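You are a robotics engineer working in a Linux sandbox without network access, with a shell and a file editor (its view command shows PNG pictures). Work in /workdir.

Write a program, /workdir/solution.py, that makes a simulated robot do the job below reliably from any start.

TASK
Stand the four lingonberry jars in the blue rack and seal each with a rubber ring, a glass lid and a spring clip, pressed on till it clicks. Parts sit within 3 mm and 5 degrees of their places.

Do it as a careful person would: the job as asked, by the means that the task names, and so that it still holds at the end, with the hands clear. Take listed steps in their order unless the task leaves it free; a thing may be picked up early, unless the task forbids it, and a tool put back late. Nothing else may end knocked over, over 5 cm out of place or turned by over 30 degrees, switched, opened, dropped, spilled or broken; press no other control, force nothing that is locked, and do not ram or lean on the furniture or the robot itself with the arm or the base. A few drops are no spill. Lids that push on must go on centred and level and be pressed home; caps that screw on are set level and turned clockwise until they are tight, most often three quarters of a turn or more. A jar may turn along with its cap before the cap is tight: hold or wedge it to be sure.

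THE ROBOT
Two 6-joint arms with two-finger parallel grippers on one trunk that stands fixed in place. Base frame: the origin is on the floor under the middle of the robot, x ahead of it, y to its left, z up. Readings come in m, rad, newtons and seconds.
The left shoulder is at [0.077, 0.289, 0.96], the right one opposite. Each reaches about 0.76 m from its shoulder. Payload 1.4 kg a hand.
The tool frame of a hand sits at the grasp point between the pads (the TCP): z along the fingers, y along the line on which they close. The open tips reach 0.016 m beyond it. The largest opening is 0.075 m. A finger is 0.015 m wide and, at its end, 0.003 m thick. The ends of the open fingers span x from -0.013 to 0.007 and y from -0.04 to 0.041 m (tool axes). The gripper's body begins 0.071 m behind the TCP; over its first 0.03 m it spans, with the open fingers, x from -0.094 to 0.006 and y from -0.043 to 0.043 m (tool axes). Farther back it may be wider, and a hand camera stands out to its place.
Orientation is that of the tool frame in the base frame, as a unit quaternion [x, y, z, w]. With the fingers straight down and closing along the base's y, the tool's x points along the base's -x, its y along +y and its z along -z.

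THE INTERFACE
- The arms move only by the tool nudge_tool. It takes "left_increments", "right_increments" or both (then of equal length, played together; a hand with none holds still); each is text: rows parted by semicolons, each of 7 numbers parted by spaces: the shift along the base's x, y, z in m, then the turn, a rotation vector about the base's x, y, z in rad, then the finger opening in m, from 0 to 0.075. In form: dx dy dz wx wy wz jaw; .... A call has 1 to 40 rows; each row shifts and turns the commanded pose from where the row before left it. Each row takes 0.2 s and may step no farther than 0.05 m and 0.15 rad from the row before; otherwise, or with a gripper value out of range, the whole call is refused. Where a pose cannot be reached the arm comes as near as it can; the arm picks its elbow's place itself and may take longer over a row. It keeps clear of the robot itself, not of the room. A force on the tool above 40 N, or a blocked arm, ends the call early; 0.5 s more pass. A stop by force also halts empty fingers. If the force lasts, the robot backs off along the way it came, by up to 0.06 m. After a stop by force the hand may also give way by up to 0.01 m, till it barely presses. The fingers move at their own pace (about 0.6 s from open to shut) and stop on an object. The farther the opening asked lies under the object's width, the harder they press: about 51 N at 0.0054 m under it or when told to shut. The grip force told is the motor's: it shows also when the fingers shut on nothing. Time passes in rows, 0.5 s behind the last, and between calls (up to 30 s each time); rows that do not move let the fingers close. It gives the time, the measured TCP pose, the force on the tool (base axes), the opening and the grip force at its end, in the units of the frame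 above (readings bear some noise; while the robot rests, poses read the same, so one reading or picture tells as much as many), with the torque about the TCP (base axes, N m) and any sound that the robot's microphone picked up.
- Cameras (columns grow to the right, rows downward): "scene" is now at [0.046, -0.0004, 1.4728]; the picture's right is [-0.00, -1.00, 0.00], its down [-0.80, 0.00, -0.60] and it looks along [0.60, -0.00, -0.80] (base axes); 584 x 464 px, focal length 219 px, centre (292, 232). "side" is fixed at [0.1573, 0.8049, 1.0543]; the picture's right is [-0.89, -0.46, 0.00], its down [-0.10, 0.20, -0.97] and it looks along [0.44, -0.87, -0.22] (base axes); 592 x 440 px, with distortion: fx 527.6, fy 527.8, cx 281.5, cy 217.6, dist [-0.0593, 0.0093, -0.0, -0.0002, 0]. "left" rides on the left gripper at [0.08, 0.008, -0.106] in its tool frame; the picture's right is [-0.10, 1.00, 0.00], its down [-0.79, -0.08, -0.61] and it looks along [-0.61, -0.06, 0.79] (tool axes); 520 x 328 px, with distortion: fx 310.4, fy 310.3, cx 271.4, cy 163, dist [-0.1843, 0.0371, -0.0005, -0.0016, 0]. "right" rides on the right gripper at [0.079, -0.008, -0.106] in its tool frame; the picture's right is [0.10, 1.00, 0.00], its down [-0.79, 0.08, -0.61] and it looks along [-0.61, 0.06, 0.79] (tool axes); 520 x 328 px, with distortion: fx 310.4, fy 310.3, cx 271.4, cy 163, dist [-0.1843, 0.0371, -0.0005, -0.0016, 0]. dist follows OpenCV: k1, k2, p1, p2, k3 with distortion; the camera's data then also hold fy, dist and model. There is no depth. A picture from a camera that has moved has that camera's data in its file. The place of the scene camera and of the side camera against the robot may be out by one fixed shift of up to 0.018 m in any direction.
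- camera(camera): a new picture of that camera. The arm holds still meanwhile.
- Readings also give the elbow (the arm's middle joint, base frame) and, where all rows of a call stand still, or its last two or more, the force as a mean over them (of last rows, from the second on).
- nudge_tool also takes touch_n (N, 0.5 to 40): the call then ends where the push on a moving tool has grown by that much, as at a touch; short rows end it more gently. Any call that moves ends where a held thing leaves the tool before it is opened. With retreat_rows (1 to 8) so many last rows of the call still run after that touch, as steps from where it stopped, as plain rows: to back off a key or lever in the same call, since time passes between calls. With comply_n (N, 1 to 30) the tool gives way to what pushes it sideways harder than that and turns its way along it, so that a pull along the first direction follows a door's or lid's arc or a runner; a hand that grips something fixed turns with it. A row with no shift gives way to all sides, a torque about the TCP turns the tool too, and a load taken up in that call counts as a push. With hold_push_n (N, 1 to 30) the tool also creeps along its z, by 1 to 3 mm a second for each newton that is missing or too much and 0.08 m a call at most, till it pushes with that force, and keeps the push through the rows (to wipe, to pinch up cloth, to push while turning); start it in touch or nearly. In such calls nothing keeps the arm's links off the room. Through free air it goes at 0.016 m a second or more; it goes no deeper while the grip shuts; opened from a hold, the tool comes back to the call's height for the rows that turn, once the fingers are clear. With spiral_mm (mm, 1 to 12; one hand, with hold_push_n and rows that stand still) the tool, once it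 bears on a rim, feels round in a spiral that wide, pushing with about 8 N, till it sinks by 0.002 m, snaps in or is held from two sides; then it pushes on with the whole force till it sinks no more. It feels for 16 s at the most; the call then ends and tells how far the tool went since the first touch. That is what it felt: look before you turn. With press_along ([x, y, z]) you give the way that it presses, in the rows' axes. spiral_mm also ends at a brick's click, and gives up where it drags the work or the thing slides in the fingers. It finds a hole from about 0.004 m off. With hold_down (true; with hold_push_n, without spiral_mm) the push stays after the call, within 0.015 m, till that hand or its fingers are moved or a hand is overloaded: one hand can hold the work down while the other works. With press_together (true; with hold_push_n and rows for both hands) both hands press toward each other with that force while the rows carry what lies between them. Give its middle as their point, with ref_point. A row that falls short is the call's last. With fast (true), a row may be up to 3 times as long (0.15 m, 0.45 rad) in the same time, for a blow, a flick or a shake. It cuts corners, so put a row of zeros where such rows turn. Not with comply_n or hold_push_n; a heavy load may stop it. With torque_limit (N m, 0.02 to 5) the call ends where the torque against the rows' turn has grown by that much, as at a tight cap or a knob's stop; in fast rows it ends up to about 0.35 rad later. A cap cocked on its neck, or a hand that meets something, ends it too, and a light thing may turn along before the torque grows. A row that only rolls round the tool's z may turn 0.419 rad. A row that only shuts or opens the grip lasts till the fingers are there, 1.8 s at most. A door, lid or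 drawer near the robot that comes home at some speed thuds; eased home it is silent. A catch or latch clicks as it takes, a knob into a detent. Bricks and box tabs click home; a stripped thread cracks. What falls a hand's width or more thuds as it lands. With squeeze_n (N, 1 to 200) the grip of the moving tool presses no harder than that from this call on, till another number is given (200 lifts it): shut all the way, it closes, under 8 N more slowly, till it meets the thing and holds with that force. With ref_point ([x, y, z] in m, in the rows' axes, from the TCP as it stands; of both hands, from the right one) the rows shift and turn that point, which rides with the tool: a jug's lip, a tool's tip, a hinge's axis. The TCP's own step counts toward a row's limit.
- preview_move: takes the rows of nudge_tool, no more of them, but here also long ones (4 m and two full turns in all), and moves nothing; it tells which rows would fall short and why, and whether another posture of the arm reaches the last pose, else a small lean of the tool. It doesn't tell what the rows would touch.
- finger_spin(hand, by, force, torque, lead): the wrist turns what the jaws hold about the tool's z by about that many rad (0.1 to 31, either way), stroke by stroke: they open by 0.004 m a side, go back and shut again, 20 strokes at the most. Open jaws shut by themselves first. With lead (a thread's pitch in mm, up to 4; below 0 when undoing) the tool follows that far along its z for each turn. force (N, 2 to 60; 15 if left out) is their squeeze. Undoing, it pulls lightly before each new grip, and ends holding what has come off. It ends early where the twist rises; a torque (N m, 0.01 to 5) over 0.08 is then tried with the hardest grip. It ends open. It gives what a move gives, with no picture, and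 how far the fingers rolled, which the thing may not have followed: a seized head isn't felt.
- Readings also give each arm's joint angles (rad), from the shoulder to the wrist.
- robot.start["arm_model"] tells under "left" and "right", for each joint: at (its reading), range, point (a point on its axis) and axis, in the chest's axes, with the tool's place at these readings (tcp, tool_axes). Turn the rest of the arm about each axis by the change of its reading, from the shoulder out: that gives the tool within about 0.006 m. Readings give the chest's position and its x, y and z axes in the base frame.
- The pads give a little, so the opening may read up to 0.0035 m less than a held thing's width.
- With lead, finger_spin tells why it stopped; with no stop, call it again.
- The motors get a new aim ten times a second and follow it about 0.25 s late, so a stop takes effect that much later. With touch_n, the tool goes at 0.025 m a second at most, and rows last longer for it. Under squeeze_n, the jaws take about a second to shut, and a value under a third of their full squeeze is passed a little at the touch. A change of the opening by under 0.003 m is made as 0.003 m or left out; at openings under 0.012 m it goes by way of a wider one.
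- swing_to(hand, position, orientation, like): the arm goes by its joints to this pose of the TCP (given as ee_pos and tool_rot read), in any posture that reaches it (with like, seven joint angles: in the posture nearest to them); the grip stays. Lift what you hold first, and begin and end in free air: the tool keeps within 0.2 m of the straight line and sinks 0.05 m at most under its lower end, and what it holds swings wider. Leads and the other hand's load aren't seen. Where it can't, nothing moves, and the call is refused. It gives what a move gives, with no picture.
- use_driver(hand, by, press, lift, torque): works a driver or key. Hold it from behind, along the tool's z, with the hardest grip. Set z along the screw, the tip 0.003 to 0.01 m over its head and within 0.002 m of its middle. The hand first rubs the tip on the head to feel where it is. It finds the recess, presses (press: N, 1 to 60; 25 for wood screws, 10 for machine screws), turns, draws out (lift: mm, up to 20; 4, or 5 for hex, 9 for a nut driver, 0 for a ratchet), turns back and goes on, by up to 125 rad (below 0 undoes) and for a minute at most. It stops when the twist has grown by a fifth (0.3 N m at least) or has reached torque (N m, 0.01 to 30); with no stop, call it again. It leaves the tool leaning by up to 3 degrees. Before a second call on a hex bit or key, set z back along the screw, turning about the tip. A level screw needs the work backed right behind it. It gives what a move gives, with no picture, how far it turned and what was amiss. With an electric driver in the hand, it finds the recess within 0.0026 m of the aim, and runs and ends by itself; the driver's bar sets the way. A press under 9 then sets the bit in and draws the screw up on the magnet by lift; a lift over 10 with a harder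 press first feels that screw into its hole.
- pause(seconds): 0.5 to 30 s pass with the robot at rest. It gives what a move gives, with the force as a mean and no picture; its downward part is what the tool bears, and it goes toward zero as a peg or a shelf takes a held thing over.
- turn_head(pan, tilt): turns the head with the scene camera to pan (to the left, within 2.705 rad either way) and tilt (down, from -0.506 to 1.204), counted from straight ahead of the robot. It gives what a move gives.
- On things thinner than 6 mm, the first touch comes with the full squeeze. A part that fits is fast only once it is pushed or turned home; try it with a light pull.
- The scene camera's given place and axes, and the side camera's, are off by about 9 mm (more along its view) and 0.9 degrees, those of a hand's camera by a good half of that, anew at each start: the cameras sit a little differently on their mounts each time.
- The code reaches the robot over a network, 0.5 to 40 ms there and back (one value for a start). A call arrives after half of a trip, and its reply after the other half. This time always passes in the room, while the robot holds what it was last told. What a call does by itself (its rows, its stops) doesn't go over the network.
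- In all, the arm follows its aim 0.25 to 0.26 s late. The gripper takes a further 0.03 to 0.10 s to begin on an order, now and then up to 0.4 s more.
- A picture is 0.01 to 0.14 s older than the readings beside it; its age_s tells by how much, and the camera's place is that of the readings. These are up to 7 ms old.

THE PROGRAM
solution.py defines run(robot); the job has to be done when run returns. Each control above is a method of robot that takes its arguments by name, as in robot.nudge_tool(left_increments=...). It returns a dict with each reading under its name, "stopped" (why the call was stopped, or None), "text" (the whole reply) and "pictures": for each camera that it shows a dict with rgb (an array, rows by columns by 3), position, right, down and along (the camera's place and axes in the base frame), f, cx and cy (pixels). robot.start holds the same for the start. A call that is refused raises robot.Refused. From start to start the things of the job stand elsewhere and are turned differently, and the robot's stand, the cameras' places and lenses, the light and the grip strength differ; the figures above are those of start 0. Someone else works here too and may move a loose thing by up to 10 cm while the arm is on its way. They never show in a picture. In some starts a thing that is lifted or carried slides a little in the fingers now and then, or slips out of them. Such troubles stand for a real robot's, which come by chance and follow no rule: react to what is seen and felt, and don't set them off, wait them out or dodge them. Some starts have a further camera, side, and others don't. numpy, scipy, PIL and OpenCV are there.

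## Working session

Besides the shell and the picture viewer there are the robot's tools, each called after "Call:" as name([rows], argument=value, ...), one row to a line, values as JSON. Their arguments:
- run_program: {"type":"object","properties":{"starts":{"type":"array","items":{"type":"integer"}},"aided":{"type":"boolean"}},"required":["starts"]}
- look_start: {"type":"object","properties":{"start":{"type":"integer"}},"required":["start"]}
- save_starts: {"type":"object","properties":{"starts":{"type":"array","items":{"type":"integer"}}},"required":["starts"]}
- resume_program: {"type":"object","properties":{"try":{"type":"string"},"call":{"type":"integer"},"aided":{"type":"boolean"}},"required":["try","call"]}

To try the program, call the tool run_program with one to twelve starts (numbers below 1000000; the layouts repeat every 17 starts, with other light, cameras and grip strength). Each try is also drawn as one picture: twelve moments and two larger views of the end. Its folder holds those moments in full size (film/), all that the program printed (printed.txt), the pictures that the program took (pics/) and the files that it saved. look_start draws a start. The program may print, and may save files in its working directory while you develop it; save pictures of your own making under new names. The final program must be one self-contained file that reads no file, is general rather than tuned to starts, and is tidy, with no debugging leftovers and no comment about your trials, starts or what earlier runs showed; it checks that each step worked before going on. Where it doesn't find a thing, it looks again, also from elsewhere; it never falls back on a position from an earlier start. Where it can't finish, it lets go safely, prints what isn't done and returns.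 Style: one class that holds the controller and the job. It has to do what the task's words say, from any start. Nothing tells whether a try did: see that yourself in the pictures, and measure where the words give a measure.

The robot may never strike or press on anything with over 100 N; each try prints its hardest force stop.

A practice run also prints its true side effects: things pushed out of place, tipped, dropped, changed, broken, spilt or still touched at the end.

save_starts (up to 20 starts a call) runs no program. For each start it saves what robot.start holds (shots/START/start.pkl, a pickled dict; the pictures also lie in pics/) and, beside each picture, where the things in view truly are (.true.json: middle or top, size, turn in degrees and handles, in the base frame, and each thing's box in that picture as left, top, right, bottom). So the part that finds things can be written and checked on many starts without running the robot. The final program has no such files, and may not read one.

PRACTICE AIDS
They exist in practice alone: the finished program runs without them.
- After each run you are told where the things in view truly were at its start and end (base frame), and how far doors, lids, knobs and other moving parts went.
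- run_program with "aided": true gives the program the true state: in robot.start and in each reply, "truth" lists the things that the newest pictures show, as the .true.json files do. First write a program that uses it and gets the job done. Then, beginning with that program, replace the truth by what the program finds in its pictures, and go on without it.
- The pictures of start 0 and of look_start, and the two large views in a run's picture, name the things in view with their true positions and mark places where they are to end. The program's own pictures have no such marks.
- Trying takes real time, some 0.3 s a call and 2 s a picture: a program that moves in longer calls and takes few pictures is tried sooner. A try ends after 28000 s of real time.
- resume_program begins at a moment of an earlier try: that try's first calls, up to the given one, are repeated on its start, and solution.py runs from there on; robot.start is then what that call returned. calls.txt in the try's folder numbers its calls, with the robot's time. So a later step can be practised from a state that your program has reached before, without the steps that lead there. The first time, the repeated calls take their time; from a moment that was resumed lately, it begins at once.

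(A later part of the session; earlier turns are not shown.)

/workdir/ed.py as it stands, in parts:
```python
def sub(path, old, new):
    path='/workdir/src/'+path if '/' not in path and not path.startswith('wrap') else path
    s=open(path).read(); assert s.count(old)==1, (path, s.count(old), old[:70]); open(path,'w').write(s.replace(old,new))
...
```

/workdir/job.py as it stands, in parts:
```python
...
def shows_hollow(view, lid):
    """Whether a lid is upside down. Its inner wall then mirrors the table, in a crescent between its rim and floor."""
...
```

```bash
cd /workdir && md5sum solution.py job.py old/final_v3.py old/cand_v4.py && wc -l solution.py job.py && ls && cat src/d_find.py
```

```text
440437b3242d929e0b60ced0844941aa  solution.py
c2fd00561503f5d3b79cdc0efa806d4f  job.py
440437b3242d929e0b60ced0844941aa  old/final_v3.py
c2fd00561503f5d3b79cdc0efa806d4f  old/cand_v4.py
  2039 solution.py
  2114 job.py
  4153 total
__pycache__
an1.py
an2.py
an3.py
brief.sh
build.sh
cal0.pkl
cal0.py
cal1.py
cal2.pkl
cal2.py
ck
col.pkl
dbg.py
dev.py
dev2.py
dev3.py
ds.py
ed.py
ends.py
fing0.py
flip.py
harness.py
held.pkl
held.py
inhand.pkl
job.py
kin0.py
kin1.py
last.sh
lay.py
lg.sh
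lids.pkl
lq.sh
lying.pkl
m1.py
mont.py
old
pics
plt.py
pv.py
rf.sh
rp.py
rs.sh
runs
rx.py
shots
solution.py
src
start0
sv.py
t0.py
t1.py
t10.py
t11.py
t12.py
t13.py
t14.py
t15.py
t16.py
t17.py
t18.py
t19.py
t2.py
t20.py
t21.py
t22.py
t23.py
t24.py
t25.py
t26.py
t27.py
t28.py
t29.py
t3.py
t30.py
t31.py
t32.py
t33.py
t34.py
t35.py
t36.py
t37.py
t38.py
t39.py
t4.py
t40.py
t41.py
t42.py
t43.py
t44.py
t45.py
t46.py
t47.py
t48.py
t49.py
t5.py
t50.py
t51.py
t52.py
t53.py
t54.py
t55.py
t56.py
t57.py
t58.py
t59.py
t6.py
t60.py
t61.py
t62.py
t63.py
t64.pkl
t64.py
t65.py
t66.py
t67.py
t68.pkl
t68.py
t69.py
t7.py
t70.py
t71.py
t72.py
t73.py
t74.py
t75.py
t76.py
t77.py
t78.py
t79.py
t8.py
t80.py
t82.py
t83.py
t84.py
t85.py
t86.py
t87.py
t9.py
takes.pkl
tidy1.py
up.py
v
vis0.py
wrap.py

    # ------------------------------------------------------------ knowing where things are

    def loose(self, kind):
        return [thing for thing in self.things if thing.kind == kind and thing.well is None]

    def forget(self, thing):
        self.things = [other for other in self.things if other is not thing]

    def fitted(self):
        return [thing for well in self.wells for thing in well.stack]

    def all_fitted(self, kind):
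        return sum(thing.kind == kind for thing in self.fitted()) == len(self.wells)

    def on_rack(self, place):
        return apart(place, self.rack.position) < PLATE_RADIUS + 0.01

    def notice(self, arm, view):
        """Adds the loose parts that a picture shows to those already known. On the rack, where much looks like a part,
        only the kind that is being fitted is looked for."""
        view = self.masked(arm, view, self.fitted())
        self.unseen[well_shown(view)] *= 0.1
        for kind in ("ring", "lid", "jar", "clip"):
            if self.all_fitted(kind):
                continue
            for place in suspects(view, kind)[:8]:
                pixel = project(view, place)
                taken = [middle_of(thing) for thing in self.things if thing.kind != kind and sureness(thing) > 0.2]
                if (self.on_rack(place) and kind != self.stage) or any(
                        apart(on_level(view, pixel, middle[2]), middle) < 0.03 for middle in taken):
                    continue
                found = locate(view, kind, resting_poses(kind, place), 0.03 if kind == "jar" else 0.012, 4)
                if is_credible(view, found) and TABLE - 0.02 < found.position[2] < TABLE + 0.045:
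                    if kind == "ring" and not self.on_rack(place):
                        found.position = on_level(view, project(view, found.position), ON_PUCK)
                    self.remember(found)

    def remember(self, found):
        """Of two sightings in one place, the surer one stands."""
        same = [thing for thing in self.things
                if apart(middle_of(thing), middle_of(found)) < (0.045 if thing.kind == found.kind else 0.03)]
        if all(thing.well is None and sureness(found) > sureness(thing) for thing in same):
            for thing in same:
                self.forget(thing)
            self.things.append(changed(found, well=None, tried=[], refusals=0, missed=False, clicked=False,
                                       inverted=False))
            self.update(self.things[-1], found)

    def update(self, thing, found):
        thing.position, thing.frame, thing.score = found.position, found.frame, found.score
        if thing.kind == "ring":
            self.pegs = [peg for peg in self.pegs if apart(peg, thing.position) > 0.04]
            if is_on_peg(thing):
                self.pegs.append(peg_of(thing))

    def sight_again(self, arm, view, thing, radius):
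        """Fits a loose part near where it is known to be. Tells whether it is there."""
        view = self.toward(arm, view, thing.position)
        poses = [(thing.position, thing.frame)] + resting_poses(thing.kind, middle_of(thing))
        found = locate(view, thing.kind, poses, radius)
        if is_credible(view, found):
            heights = (TABLE, BOARD, ON_PUCK) if thing.kind == "ring" else (TABLE, BOARD)
            self.update(thing, at_rest([view], found, heights))
            thing.inverted = thing.kind == "lid" and shows_hollow(view, thing)
        return is_credible(view, found)

    def expect(self, place, reach):
        """Marks the table round a place as worth searching."""
        self.unseen += np.exp(-(np.linalg.norm((SPOTS - place)[..., :2], axis=2) / reach) ** 2)

    def lose(self, thing):
        """Gives up a part's known place, and looks for it round there."""
        self.forget(thing)
        self.expect(middle_of(thing), 0.11)
        self.search([thing.kind], 3)

    def survey(self):
        """Looks at that part of the table where an unknown part is most likely to lie, each time from another side."""
        likely = cv2.GaussianBlur(self.unseen, (0, 0), 2, borderType=cv2.BORDER_CONSTANT)
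        spot = SPOTS.reshape(-1, 3)[likely.argmax()]
        arm = min(self.arms, key=lambda arm: apart(spot, shoulder(arm.side)) + bool(arm.load))
        self.surveys += 1
        self.unseen[np.linalg.norm(SPOTS - spot, axis=2) < 0.08] *= 0.7
        target = np.maximum(spot - 0.03 * unit(flat(spot - shoulder(arm.side))), (0.25, -1, 0))
        view = self.look_at(arm, target, 0.36, (0, 15, -15)[self.surveys % 3] * DEG, -15 * DEG, 0.9)
        if view:
            self.notice(arm, view)

    def look_for(self, arm, thing):
        """Looks at a loose part from above, and tells whether it is there. If not, the table round it is searched."""
        view = self.look_at(arm, middle_of(thing), 0.25, 0, -10 * DEG)
        if view and self.sight_again(arm, view, thing, 0.025):
            return True
        self.lose(thing)
        return False

    def search(self, kinds, looks):
        """Looks round until there is a part of these kinds for each well, or this many pictures are taken."""
        for _ in range(looks):
            if any(sum(thing.kind == kind for thing in self.things) < len(self.wells) for kind in kinds):
                self.survey()

    def look_again(self, kind):
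        """Checks the loose parts of a kind and whatever seems to stand in their way, and searches the whole table."""
        places = [middle_of(thing) for thing in self.loose(kind)]
        for thing in list(self.things):
            if thing.well is None and any(apart(middle_of(thing), place) < 0.1 for place in places):
                thing.missed = True
                self.look_for(min(self.arms, key=lambda arm: apart(thing.position, shoulder(arm.side))), thing)
        self.expect(self.rack.position, 0.5)
        self.search([kind], 16)

    def seat(self, well, kind):
        return flat(self.rack.position + self.rack.frame @ well.place) + UP * PARTS[kind].seat

    def move_rack(self, position, frame):
        """Takes the rack, and what stands in it, to be at this pose."""
        self.rack.position, self.rack.frame = flat(position) + UP * PLATE, levelled(frame)
        for well in self.wells:
            for thing in well.stack:
                thing.position = self.seat(well, thing.kind)

    def sight_rack(self, arm, view):
        """Fits the rack near where it is known to stand, or gives None."""
        view = self.masked(arm, view, self.fitted())
        _, position, frame = slide_over(view, rack_outline, [(self.rack.position, self.rack.frame)], 0.015)[0]
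        found = align([view], rack_outline, position, frame, UPRIGHT, (6, 4, 3, 2, 2))
        return found if found.fit > 0.6 and found.seen > 35 else None

    def sight_jar(self, arm, view, well):
        """Fits the jar in a well, with what is already on it, or gives None."""
        outline, seat = stack_outline(max(len(well.stack), 1)), self.seat(well, "jar")
        view = self.toward(arm, view, seat)
        guess = slide_over(view, outline, [(seat, np.eye(3))], 0.02)[0][1]
        found = fit_part([view], "jar", guess, np.eye(3), [0.005, 0.005, 0.0005, 0.003, 0.003, 0.001], outline)
        return found if found.score > PARTS["jar"].shown + 5 * apart(found.position, seat) else None

    def whole_outline(self, eye):
        """The outline of the rack with whatever stands in it."""
        curves = rack_outline(eye)
        for well in self.wells:
            place = well.place + UP * (PARTS["jar"].seat - PLATE)
            if well.stack:
                curves += [(points + place, *rest) for points, *rest in stack_outline(len(well.stack))(eye - place)]
        return curves

    def sight_moved_rack(self, view):
        """Fits the rack and its jars anywhere near where they were, or gives None."""
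        poses = [(self.rack.position + (x, y, 0), self.rack.frame @ turn(UP * yaw))
                 for x, y, yaw in product((-0.07, 0, 0.07), (-0.07, 0, 0.07), np.arange(-40, 41, 5) * DEG)]
        options = []
        for _, position, frame in slide_over(view, self.whole_outline, poses, 0.045)[:4]:
            poses = [(position, frame @ turn(UP * yaw)) for yaw in np.arange(-6, 7, 1.5) * DEG]
            options.append(slide_over(view, self.whole_outline, poses, 0.012)[0])
        _, position, frame = max(options, key=lambda option: option[0])
        found = align([view], self.whole_outline, position, frame, UPRIGHT, (4, 3, 2, 2))
        return found if agreement([view], self.whole_outline, found.position, found.frame) > 0.3 else None

    def find_rack_again(self):
        """Finds the rack anew, as it may have been moved. A free hand does the looking."""
        arm = min(self.arms, key=lambda arm: 2 * bool(arm.load) + arm.parked)
        for distance, yaw in ((0.38, 0), (0.42, 35), (0.42, -35)):
            view = self.look_at(arm, self.rack.position, distance, yaw * DEG, -10 * DEG, 0.94)
            found = view and self.sight_moved_rack(view)
            if found:
                self.move_rack(found.position, found.frame)
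                return True
        return False
```

```bash
cd /workdir && cat src/d_take.py
```

```text
    # ------------------------------------------------------------ taking a part

    def plan_again(self, move):
        """Plans the grasp for where the part is now known to be, and gives its pose."""
        arm, thing = move.arm, move.thing
        if is_lying(thing):
            cost, pose = self.lying_grasp(arm, thing)
        else:
            takes, puts = self.take_options(arm, thing), self.put_options(arm, thing.kind, move.well)
            best = self.best_move(arm, thing, move.well, takes, puts)
            move.yaw, move.lean, move.side = best.yaw, best.lean, best.side
            cost, pose = best.cost, self.take_pose(thing, move.yaw, move.lean, move.side)
        if cost > AWKWARD and is_on_peg(thing) and not is_stuck(thing):
            thing.missed = True
            return self.plan_again(move)
        if cost > AWKWARD:
            raise RuntimeError(f"there is no good way to take the {thing.kind}")
        return pose

    def look_over(self, arm, thing, pose):
        """Looks at a loose part from just over a grasp or, failing that, from above."""
        arm.jaw = OPEN
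        if is_lying(thing) or not self.sight_again(arm, self.look_near(arm, *pose, points_of(thing)), thing, 0.02):
            if not self.look_for(arm, thing):
                raise RuntimeError(f"the {thing.kind} is not where it was")

    def close_look(self, move):
        """Looks at the part until the picture and the planned grasp agree. Gives the grasp's pose."""
        thing, pose = move.thing, self.plan_again(move)
        for _ in range(3):
            self.look_over(move.arm, thing, pose)
            earlier, pose = pose, self.plan_again(move)
            if is_stuck(thing) or (np.linalg.norm(pose[0] - earlier[0]) < 0.02
                                   and np.linalg.norm(turn_between(earlier[1], pose[1])) < 22 * DEG):
                break
        return pose

    def reach_over(self, arm, position, frame, opening, depth):
        """Brings the hand to a pose but for this much along the fingers."""
        arm.jaw = opening
        over = self.raised(arm, (position - frame[:, 2] * depth, frame), 0)[0]
        if np.linalg.norm(turn_between(arm.aim[1], frame)) > 5 * DEG or apart(arm.aim[0], over) > 0.03:
            self.check(arm, self.travel(arm, *self.raised(arm, (over - frame[:, 2] * 0.015, frame), 0)))
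        self.steady(arm, over, frame, 0.002)

    def reach_in(self, arm, position):
        """Brings the fingers round something, first sideways and then along their own length."""
        start, along = arm.aim[0], arm.aim[1][:, 2]
        over = position + along * ((start - position) @ along)
        if np.linalg.norm(over - start) > 0.002:
            self.glide(arm, over, fade=FADE[-2:])
        self.check(arm, self.glide(arm, position, fade=FADE[2:]))
        if np.linalg.norm(self.pose(arm)[0] - position) > 0.0145:
            raise RuntimeError("something is in the fingers' way")

    def aim_again(self, arm, thing):
        """Looks at a part from just over the grasp. Gives how far it lies from where it was thought to be, or None."""
        view = self.picture(arm)
        _, position, frame = slide_over(view, OUTLINE[thing.kind], [(thing.position, thing.frame)], 0.012)[0]
        found = fit_part([view], thing.kind, position, frame, [0.005, 0.005, 0.0005, 0.01, 0.01, 0.05])
        if found.score < PARTS[thing.kind].shown or not has_colour(view, found):
            return None
        shift = flat(top_of(found) - top_of(thing))
        thing.position = thing.position + shift
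        return shift

    def pinch_lightly(self, arm):
        """Closes the fingers on a ring till they press with a few newtons."""
        opening = RING_PINCH
        for _ in range(4):
            self.grip(arm, opening + 0.0035)
            self.grip(arm, opening)
            force = self.reading[arm.name + "_grasp_force"]
            if 0.7 < force < 6.5:
                break
            if force < 30:
                opening += 0.0002 * np.sign(force - 3)

    def loosen(self, move):
        """Lifts a ring off its seat and leaves it hanging aslant on the peg, so that a finger gets inside it.
        The ring is rigid round the peg and soft above it, and only a light pinch gets it from one to the other."""
        def pinch():
            along = low if tilt_of(ring.frame) < HANG - 10 * DEG else unit(flat(ring.frame[:, 2]))
            return self.pinch_pose([arm], peg_of(ring), -0.012, along, self.obstacles(ring))[1:]

        arm, ring, low = move.arm, move.thing, -move.side * across(move.yaw)
        position, frame = pinch()
        self.look_over(arm, ring, (position + UP * 0.012, frame))
        if not is_stuck(ring):
            return
        position, frame = pinch()
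        low = frame[:, 1] * np.sign(frame[:, 1] @ (low - 3 * flat(ring.frame[:, 2])))
        self.reach_over(arm, position, frame, OPEN, 0.024)
        self.reach_in(arm, position)
        self.pinch_lightly(arm)
        self.slide(arm, UP * 0.012, 0.0021)
        self.slide(arm, UP * (position[2] + 0.021 - arm.aim[0][2]), 0.003)
        self.slide(arm, low * HANG_SHIFT, 0.0031)
        self.grip(arm, OPEN)
        self.slide(arm, UP * 0.015)
        (ring.position, ring.frame), ring.missed = hanging(peg_of(ring), low), False

    def take(self, move):
        """Picks a part up. A jar that lies on its side is only stood up. A lid is only turned over if it looks upside
        down, or keeps being refused by its seat."""
        arm, thing, part = move.arm, move.thing, PARTS[move.thing.kind]
        self.make_way(arm)
        for _ in range(4):
            if is_stuck(thing):
                self.loosen(move)
            position, frame = self.close_look(move)
            if not is_stuck(thing):
                break
        thing.tried.append(move.yaw)
        if is_stuck(thing):
            raise RuntimeError("the ring doesn't come off its seat")
        self.reach_over(arm, position, frame, part.approach, part.hover + 0.01)
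        shift = self.aim_again(arm, thing)
        if shift is None and len(thing.tried) % 2:
            raise RuntimeError(f"the {thing.kind} is not where it was")
        thing.missed = True
        self.reach_in(arm, position if shift is None else position + shift)
        position, frame = self.pose(arm)
        offset = (thing.position - position) @ frame
        self.grip(arm, 0, 5 if is_lying(thing) else part.force)
        arm.load = Record(thing=thing, position=offset * (1, abs(move.side), 1), frame=frame.T @ thing.frame,
                          grasp=(position, frame))
        if self.opening(arm) < part.widths[0]:
            self.grip(arm, part.approach)
            raise RuntimeError(f"the fingers have missed the {thing.kind} or its middle")
        self.check(arm)
        if thing.kind == "clip":
            self.grip(arm, 0)
        if is_lying(thing):
            self.rise(arm, 0.08, 0.007)
            return self.stand_up(arm)
        self.rise(arm, 0.05, 0.02)
        self.see_load(arm, self.picture(arm), 0, 42 if thing.kind == "jar" else 10)
        thing.missed = False
        if thing.kind in ("jar", "lid") and is_level(thing.frame) and not self.on_rack(thing.position):
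            self.vacated.append(thing.position)
        if thing.kind == "lid" and (thing.inverted or thing.refusals >= 2):
            self.turn_over(move)

    def see_load(self, arm, view, margin=0.05, swing=10):
        """Finds how the load lies in the hand. It stays between the pads, but may have slid there, and swung by so
        many degrees. A new pose has to fit the picture better than the known one by a margin."""
        def rating(found):
            aside = 0 if kind == "ring" else max(abs(top_of(found)[1]) - 0.002, 0)
            beyond = max(found.position[2] + found.frame[2, 2] * BODY[kind][:, 2].max() - FINGER[5, 2], 0)
            return found.score - min(10 * np.linalg.norm(top_of(found) - top_of(known)), 0.1) - 20 * (aside + beyond)

        load, kind = arm.load, arm.load.thing.kind
        self.check(arm)
        tool, tool_frame = view.tool
        rolls, outline = np.array(PARTS[kind].rolls) * DEG, held_jar_outline if kind == "jar" else OUTLINE[kind]
        spread = [0.004, 0.003 if rolls.any() else 0.001, 0.004, max(rolls.max() / 3, 0.02), 0.1, 0.05]
        pitches = np.linspace(-swing, swing, 2 * (swing // 7) + 1) * DEG
        turns = [turn(Y * pitch) @ turn(X * roll) for pitch, roll in product(pitches, rolls)]
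        pivot = top_of(changed(load, kind=kind)) if kind == "jar" else PAD
        poses = [(tool + tool_frame @ (pivot + each @ (load.position - pivot)) - UP * drop,
                  tool_frame @ each @ load.frame) for each, drop in product(turns, (-0.006, 0, 0.005, 0.01))]
        in_hand = changed(view, origin=arm.mount[0], axes=arm.mount[1])
        options = [fit_part([in_hand], kind, (position - tool) @ tool_frame, tool_frame.T @ frame, spread, outline)
                   for _, position, frame in slide_over(view, outline, poses, 0.008)[:2 + 2 * len(rolls)]]
        options.append(fit_part([in_hand], kind, load.position, load.frame, spread, outline))
        known = fit_part([in_hand], kind, load.position, load.frame, [1e-5] * 6, outline)
        found = max(options, key=rating)
        if found.score > max(0.6 * PARTS[kind].sure, known.score + margin * (3 if kind == "ring" else 1)):
            load.position, load.frame = found.position, found.frame
        return changed(found, known=known.score)

    def stand_up(self, arm):
        """A jar that is held lightly by its flange swings until friction stops it, some way off upright. Turning the
        hand on beyond that sets how it hangs in the hand; then a firm grip keeps it so. It is stood on the table, which
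        forgives more tilt than a well does, to be taken from there like the others."""
        jar = arm.load.thing
        for turns in range(4):
            self.see_load(arm, self.picture(arm), 0, 112)
            held_at = np.arctan2(-arm.load.frame[0, 2], -arm.load.frame[2, 2])
            if turns == 3 or (-15 * DEG < held_at < 40 * DEG and self.free_place(arm)[0] < 8):
                break
            position, frame = self.pose(arm)
            lag = abs(np.arcsin(frame @ arm.load.frame[:, 2] @ unit(np.cross(frame[:, 1], UP))))
            wound = np.clip(20 * DEG - lag * np.sign(held_at - 20 * DEG), -35 * DEG, 50 * DEG)
            position = flat(shoulder(arm.side)) + 0.4 * unit(flat(position - shoulder(arm.side))) + UP * 0.91
            poses = [(position, hand_frame(bearing(arm.side, position), lean))
                     for lean in np.linspace(wound, 15 * DEG, 10)]
            self.check(arm, self.travel(arm, *max(poses, key=lambda pose: min(self.slack(arm, *pose), 0))))
        self.grip(arm, 0, PARTS["jar"].force)
        self.see_load(arm, self.picture(arm), 0, 42)
        cost, place, yaw = self.free_place(arm)
        if cost > AWKWARD:
            raise RuntimeError("there is no place to stand the jar on")
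        self.set_down(arm, *self.put_pose(arm, place, yaw))
        jar.tried = []

    def take_across(self, arm, meeting, load):
        """Closes a hand on the lid that the other one holds up. The lid is looked for as if it lay level."""
        def pose(shift):
            return meeting.place + meeting.frame @ (meeting.grasp + shift), meeting.frame @ meeting.hand

        arm.jaw = OPEN
        self.check(arm, self.travel(arm, *pose(UP * 0.06)))
        self.steady(arm, *pose(UP * 0.04), 0.002)
        view = self.picture(arm)
        view.origin, view.axes = (view.origin - meeting.place) @ meeting.frame + UP, meeting.frame.T @ view.axes
        found = locate(view, "lid", [(UP * (1 + rise), np.eye(3)) for rise in (-0.01, 0, 0.01)], 0.025)
        if found.score < PARTS["lid"].shown:
            raise RuntimeError("the other hand doesn't see the lid")
        self.reach_in(arm, pose(found.position - UP)[0])
        self.grip(arm, 0, PARTS["lid"].force)
        if not self.holds(changed(arm, load=load)):
            raise RuntimeError("the other hand has missed the lid")

    def turn_over(self, move):
        """Passes a lid that is upside down to the other hand, which sets it on the table the right way up."""
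        arm, other, lid = move.arm, self.arms[move.arm.side > 0], move.thing
        meeting = self.meeting(arm, other)
        load = meeting and Record(thing=lid, position=-meeting.grasp @ meeting.hand, frame=meeting.hand.T)
        cost, place, yaw = self.free_place(changed(other, load=load)) if load else (np.inf, None, 0.0)
        if cost > AWKWARD or meeting.slack < 0.05:
            raise RuntimeError("there is no good way to turn the lid over")
        self.check(arm, self.travel(arm, *meeting.offer))
        self.steady(arm, *meeting.offer, 0.002)
        if self.attempt(self.take_across, other, meeting, load):
            arm.load, other.load, move.arm = None, load, other
            load.grasp, lid.position, lid.frame = self.put_pose(other, place, yaw), place, np.eye(3)
        empty = self.arms[move.arm.side > 0]
        self.grip(empty, OPEN)
        self.slide(empty, -0.05 * empty.aim[1][:, 2])
        if empty is other:
            raise RuntimeError("the lid isn't turned over")
        lid.tried, lid.refusals, lid.inverted = [], 0, False
        self.put_back(other)
```

```bash
cd /workdir && grep -n "def at_rest" -A32 src/b_vis.py; grep -n "def shows_hollow" -A32 src/b_vis.py; grep -n "def locate" -A30 src/b_vis.py; grep -n "def is_credible" -A14 src/b_vis.py; cat src/d_zzjob.py
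```

```text
205:def at_rest(views, found, heights):
206-    """Fits a level part again, knowing that it stands at one of these heights. Rounded edges make a part look a little
207-    smaller, and so lower, than it is."""
208-    seen_at = found.position[2] + (0.0035 if found.kind == "lid" else 0.0012)
209-    height = min(heights, key=lambda height: abs(height - seen_at))
210-    if not is_level(found.frame) or abs(height - seen_at) > 0.008:
211-        return found
212-    top, eye, rise = top_of(found), views[-1].origin, PARTS[found.kind].top
213-    position = eye + (top - eye) * (height + rise - eye[2]) / (top[2] - eye[2]) - UP * rise
214-    return fit_part(views, found.kind, position, levelled(found.frame), [0.005, 0.005, 0.0003, 0.003, 0.003, 0.1])
215-
216-
217-def has_colour(view, found):
218-    """Whether a jar's fruit and a ring's wall show red, and a lid green, where the fit has them."""
219-    def red(points, percentile):
220-        pixels = project(view, found.position + points @ found.frame.T)
221-        values = redness(sample(view.rgb, pixels))[in_sight(view, pixels)]
222-        return np.percentile(values, percentile) if len(values) > 8 else np.nan
223-
224-    on_jar = found.position[2] > PARTS["ring"].seat - 0.015
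225-    if found.kind == "jar":
226-        return red(np.vstack([cylinder(0.012, 0.055, 0.066), circle(12, 0.012, 0.035)]), 85) > 0.42
227-    if found.kind == "ring":
228-        wall = red(circle(24, WALL, RING[2]), 30)
229-        return wall > 0.25 and (on_jar or wall > red(circle(24, 0.012, RING[2]), 50) + 0.2)
230-    most = 0.25 if on_jar else np.fmax(0.12, red(circle(24, 0.036), 50) - 0.08)
231-    return found.kind == "clip" or red(circle(24, 0.0255, LID[2]), 40) < most
232-
233-
234-def shows_hollow(view, lid):
235-    """Whether a lid is upside down. Its inner wall then mirrors the table, in a crescent between its rim and floor."""
236-    def band(inner, outer):
237-        points = MM * (np.linspace(inner, outer, 11)[:, None] * rays[:, None] + UP * 12)
234:def shows_hollow(view, lid):
235-    """Whether a lid is upside down. Its inner wall then mirrors the table, in a crescent between its rim and floor."""
236-    def band(inner, outer):
237-        points = MM * (np.linspace(inner, outer, 11)[:, None] * rays[:, None] + UP * 12)
238-        return redness(sample(view.rgb, project(view, lid.position + points @ lid.frame.T)))
239-
240-    away = unit(flat((lid.position - view.origin) @ lid.frame))
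241-    rays = np.array([turn(UP * sense * angle * DEG) @ away for angle in range(40, 81, 10) for sense in (-1, 1)])
242-    floor, wall, rim = np.median(band(10, 15), 1), band(19, 24).max(1), band(24, 27.5).min(1)
243-    return np.median(wall - np.maximum(floor, rim)) > 0.12
244-
245-
246-def sureness(found):
247-    return found.score - PARTS[found.kind].sure
248-
249-
250-def is_credible(view, found):
251-    return sureness(found) > 0 and has_colour(view, found) and (found.kind != "clip" or tilt_of(found.frame) < 24 * DEG)
252-
253-
254-def from_above(view, height):
255-    """The picture as a map of the table at this height, in 2 mm cells: their places, colours, and which are seen."""
256-    places = np.dstack([*np.meshgrid(np.arange(0.15, 0.8, 0.002), np.arange(-0.7, 0.7, 0.002), indexing="ij")])
257-    places = np.dstack([places, np.full(places.shape[:2], height)])
258-    pixels = project(view, places)
259-    offsets = places - view.origin
260-    facing = (unit(offsets) @ view.axes[:, 2] > 0.6) & (unit(offsets)[..., 2] < -0.55)
261-    return places, sample(view.rgb, pixels), in_sight(view, pixels) & facing
262-
263-
264-def well_shown(view):
265-    """Which places of the table a picture shows from above, near enough, and with room for a part round them."""
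266-    offsets = SPOTS - view.origin
178:def locate_jar(view, poses, radius):
179-    """The best fit of a jar. Its outline says little of its slope, so each stance is fitted nearly as it is."""
180-    ranked = slide_over(view, jar_outline, poses, radius)
181-    options = []
182-    for least, most, count in ((0, 6, 2), (6, 60, 4), (60, 180, 8)):
183-        stances = [option[1:] for option in ranked if least * DEG <= tilt_of(option[2]) < most * DEG][:count]
184-        options += [fit_part([view], "jar", *stance, [0.005, 0.005, 0.003, 0.01, 0.01, 0.03]) for stance in stances]
185-    return max(options, key=lambda jar: jar.score + (0.2 * squareness(view, jar) - 0.05 if is_lying(jar)
186-                                                     else 0.03 * is_level(jar.frame)))
187-
188-
189:def locate(view, kind, poses, radius, tries=5):
190-    """The best fit of a part among these poses, each shifted by up to `radius`. A level one is preferred. One that lies
191-    deep in the table has taken a reflection inside the part for its outline."""
192-    def rating(found):
193-        sunk = max(TABLE - 0.008 - points_of(found)[:, 2].min(), 0)
194-        steep = kind == "ring" and tilt_of(found.frame) > HANG + 5 * DEG
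195-        return found.score + 0.05 * is_level(found.frame) - 0.15 * steep - 20 * sunk
196-
197-    if kind == "jar":
198-        return locate_jar(view, poses, radius)
199-    ranked = slide_over(view, OUTLINE[kind], poses, radius)
200-    level = [option for option in ranked[tries:] if is_level(option[2])]
201-    return max((fit_part([view], kind, position, frame, [0.005] * 3 + [0.1] * 3)
202-                for _, position, frame in ranked[:tries] + level[:1]), key=rating)
203-
204-
205-def at_rest(views, found, heights):
206-    """Fits a level part again, knowing that it stands at one of these heights. Rounded edges make a part look a little
207-    smaller, and so lower, than it is."""
208-    seen_at = found.position[2] + (0.0035 if found.kind == "lid" else 0.0012)
209-    height = min(heights, key=lambda height: abs(height - seen_at))
210-    if not is_level(found.frame) or abs(height - seen_at) > 0.008:
211-        return found
212-    top, eye, rise = top_of(found), views[-1].origin, PARTS[found.kind].top
213-    position = eye + (top - eye) * (height + rise - eye[2]) / (top[2] - eye[2]) - UP * rise
214-    return fit_part(views, found.kind, position, levelled(found.frame), [0.005, 0.005, 0.0003, 0.003, 0.003, 0.1])
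215-
216-
217-def has_colour(view, found):
218-    """Whether a jar's fruit and a ring's wall show red, and a lid green, where the fit has them."""
219-    def red(points, percentile):
250:def is_credible(view, found):
251-    return sureness(found) > 0 and has_colour(view, found) and (found.kind != "clip" or tilt_of(found.frame) < 24 * DEG)
252-
253-
254-def from_above(view, height):
255-    """The picture as a map of the table at this height, in 2 mm cells: their places, colours, and which are seen."""
256-    places = np.dstack([*np.meshgrid(np.arange(0.15, 0.8, 0.002), np.arange(-0.7, 0.7, 0.002), indexing="ij")])
257-    places = np.dstack([places, np.full(places.shape[:2], height)])
258-    pixels = project(view, places)
259-    offsets = places - view.origin
260-    facing = (unit(offsets) @ view.axes[:, 2] > 0.6) & (unit(offsets)[..., 2] < -0.55)
261-    return places, sample(view.rgb, pixels), in_sight(view, pixels) & facing
262-
263-
264-def well_shown(view):

    # ------------------------------------------------------------ the job

    def examine(self, arm, view, well, thing):
        """Finds how a part lies on its well, and gives "seated", "crooked" or "missing"."""
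        kind, seat = thing.kind, self.seat(well, thing.kind)
        if kind == "jar":
            jar = self.sight_jar(arm, view, well)
            return "seated" if jar and has_colour(view, jar) else "missing"
        view = self.toward(arm, view, seat)
        found = locate(view, kind, seated_poses(kind, seat), 0.02)
        if found.score < PARTS[kind].shown or not has_colour(view, found):
            return "missing"
        self.update(thing, found)
        tilt = tilt_of(found.frame)
        if kind == "lid":
            lid = at_rest([view], changed(found, frame=np.eye(3)), [seat[2]])
            jar = self.sight_jar(arm, self.masked(arm, view, [lid]), well)
            off = flat(lid.position - jar.position) if jar else np.zeros(3)
            thing.frame = found.frame if tilt > 13 * DEG else tilt_to(unit(UP + off))
            return "seated" if tilt < 13 * DEG and np.linalg.norm(off) < 0.0035 else "crooked"
        return "seated" if (thing.clicked if kind == "clip" else tilt < 5 * DEG) else "crooked"

    def inspect(self, arm, well, thing):
        """Checks a part that has come down on a well, and centres a crooked ring or lid. If it then sits right, it
        counts as fitted."""
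        for pinches in range(5):
            state = "missing"
            if self.on_rack(arm.aim[0]):
                view = self.look_near(arm, arm.aim[0] + 0.03 * arm.aim[1][:, 2], arm.aim[1], points_of(thing))
                state = self.examine(arm, view, well, thing)
            if state == "missing":
                self.find_rack_again()
                view = self.look_at(arm, self.seat(well, "ring"), 0.23, 0, -10 * DEG, 0.9)
                state = self.examine(arm, view, well, thing) if view else state
            if state != "crooked" or thing.kind == "clip" or pinches == 4:
                break
            arm = self.centre(well, thing)
        if state == "seated":
            thing.well, thing.position = well, self.seat(well, thing.kind)
            well.stack.append(thing)
            needed = [other for other in self.things if not other.well and not self.all_fitted(other.kind)]
            self.things = self.fitted() + needed
        if state == "missing":
            thing.position, thing.frame = self.seat(well, thing.kind), np.eye(3)
            self.lose(thing)

    def recover(self, arm):
        """Frees the hand after a move that went wrong. A part that has slipped out is looked for under the hand."""
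        if self.holds(arm) and self.attempt(self.put_back, arm):
            return
        load, place = arm.load, flat(self.pose(arm)[0])
        if load or tips_height(*self.pose(arm)) < NECK_TOP + 0.04:
            self.let_go(arm, PARTS[load.thing.kind].approach if load else arm.jaw)
        if load and apart(place, load.grasp[0]) > 0.04:
            load.thing.position, load.thing.frame = place + UP * BOARD, np.eye(3)
            if not self.on_rack(place):
                self.look_for(arm, load.thing)

    def attempt(self, step, *arguments):
        """Runs a step, and tells whether it went through."""
        try:
            step(*arguments)
            return True
        except (RuntimeError, self.robot.Refused) as trouble:
            self.report(trouble)
            return False

    def fit_one(self, move):
        """Brings one part to its well. A part that stays on another part is checked where it lies. Where a well keeps
        refusing its part, what is already on it is checked again."""
        taken = self.attempt(self.take, move)
        arm, thing, well = move.arm, move.thing, move.well
        carried = taken and bool(arm.load)
        if not taken or (carried and not self.attempt(self.put, arm, well)):
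            well.failures += carried and self.holds(arm)
            self.attempt(self.recover, arm)
        under = [each for each in self.wells if len(each.stack) == len(well.stack) and thing.position[2] > PLATE + 0.045
                 and apart(thing.position, self.seat(each, thing.kind)) < 0.025]
        if under or (carried and self.on_rack(thing.position)):
            self.attempt(self.inspect, arm, (under + [well])[0], thing)
        elif well.failures >= 2 and well.stack:
            below = well.stack.pop()
            below.well, well.failures = None, 0
            self.attempt(self.inspect, arm, well, below)

    def report(self, text):
        print(text)

    def prepare(self):
        """Finds the rack, calibrates both arms on it, and looks over the table."""
        for arm in self.arms:
            self.park(arm)
        self.spot_rack()
        for arm in self.arms:
            self.learn_arm(arm)
            self.expect(self.rack.position + Y * 0.33 * arm.side, 0.2)
        self.search(PARTS, 12)

    def fit_all(self, level, kind):
        """Gives each well that is ready for it a part of this kind."""
        self.stage, searches = kind, 2
        for _ in range(16):
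            wells = [well for well in self.wells if len(well.stack) == level]
            if not wells:
                return
            self.search([kind], 4 * (len(wells) == len(self.wells)))
            move = self.next_move(kind, wells)
            if move:
                self.fit_one(move)
            elif searches:
                searches -= 1
                self.look_again(kind)
            else:
                return

    def work(self):
        """Fits all jars, then all rings, lids and clips. A second round makes up for what the first one has left."""
        self.prepare()
        for level, kind in 2 * list(enumerate(PARTS)):
            self.fit_all(level, kind)

    def finish(self):
        """Leaves the hands empty and clear, and tells what isn't done."""
        for arm in self.arms:
            if arm.load:
                self.attempt(self.recover, arm)
            self.attempt(self.park, arm)
        for number, well in enumerate(self.wells, 1):
            lacking = list(PARTS)[len(well.stack):]
            self.report(f"Well {number}: " + (f"not done, it lacks {', '.join(lacking)}" if lacking else "jar sealed"))


def run(robot):
    preserver = Preserver(robot)
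    try:
        preserver.attempt(preserver.work)
    finally:
        preserver.finish()
```

```bash
cd /workdir && grep -n "things.append\|inverted" job.py && python3 - <<'E'
from ed import *
sub('src/d_find.py','thing.inverted = thing.kind == "lid" and shows_hollow(view, thing)','thing.inverted |= thing.kind == "lid" and shows_hollow(view, thing)')
E
./build.sh && diff job.py old/cand_v4.py; cat ed.py; cat build.sh
```

```text
1306:            self.things.append(changed(found, well=None, tried=[], refusals=0, missed=False, clicked=False,
1307:                                       inverted=False))
1325:            thing.inverted = thing.kind == "lid" and shows_hollow(view, thing)
1733:        if thing.kind == "lid" and (thing.inverted or thing.refusals >= 2):
1825:        lid.tried, lid.refusals, lid.inverted = [], 0, False
1325c1325
<             thing.inverted |= thing.kind == "lid" and shows_hollow(view, thing)
---
>             thing.inverted = thing.kind == "lid" and shows_hollow(view, thing)
def sub(path, old, new):
    path='/workdir/src/'+path if '/' not in path and not path.startswith('wrap') else path
    s=open(path).read(); assert s.count(old)==1, (path, s.count(old), old[:70]); open(path,'w').write(s.replace(old,new))
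def fn(path, name, new):
    """replace a whole function or method"""
    import re
    path='/workdir/src/'+path; s=open(path).read()
    m=re.search(r'^( *)def '+name+r'\(.*?(?=^\1(?:def |# -|class )|^(?=\S)(?!def '+name+r'\()(?=def |# |[A-Z_]+.* = |class )|\Z)',s,re.S|re.M); assert m,name
    tail=s[m.start():m.end()]; gap=tail[len(tail.rstrip('\n')):]
    open(path,'w').write(s[:m.start()]+(new.strip('\n')+gap if new else '')+s[m.end():])
#!/bin/bash
cd /workdir; cat src/a_base.py src/b_vis.py src/c_arm.py $(ls src/d_*.py 2>/dev/null) > job.py; python3 -m py_compile job.py
```

```bash
cd /workdir && cp job.py old/cand_v4b.py && cp job.py solution.py && md5sum solution.py
```

```text
0d0b25e4599281c390d9782aa9b81d9a  solution.py
```

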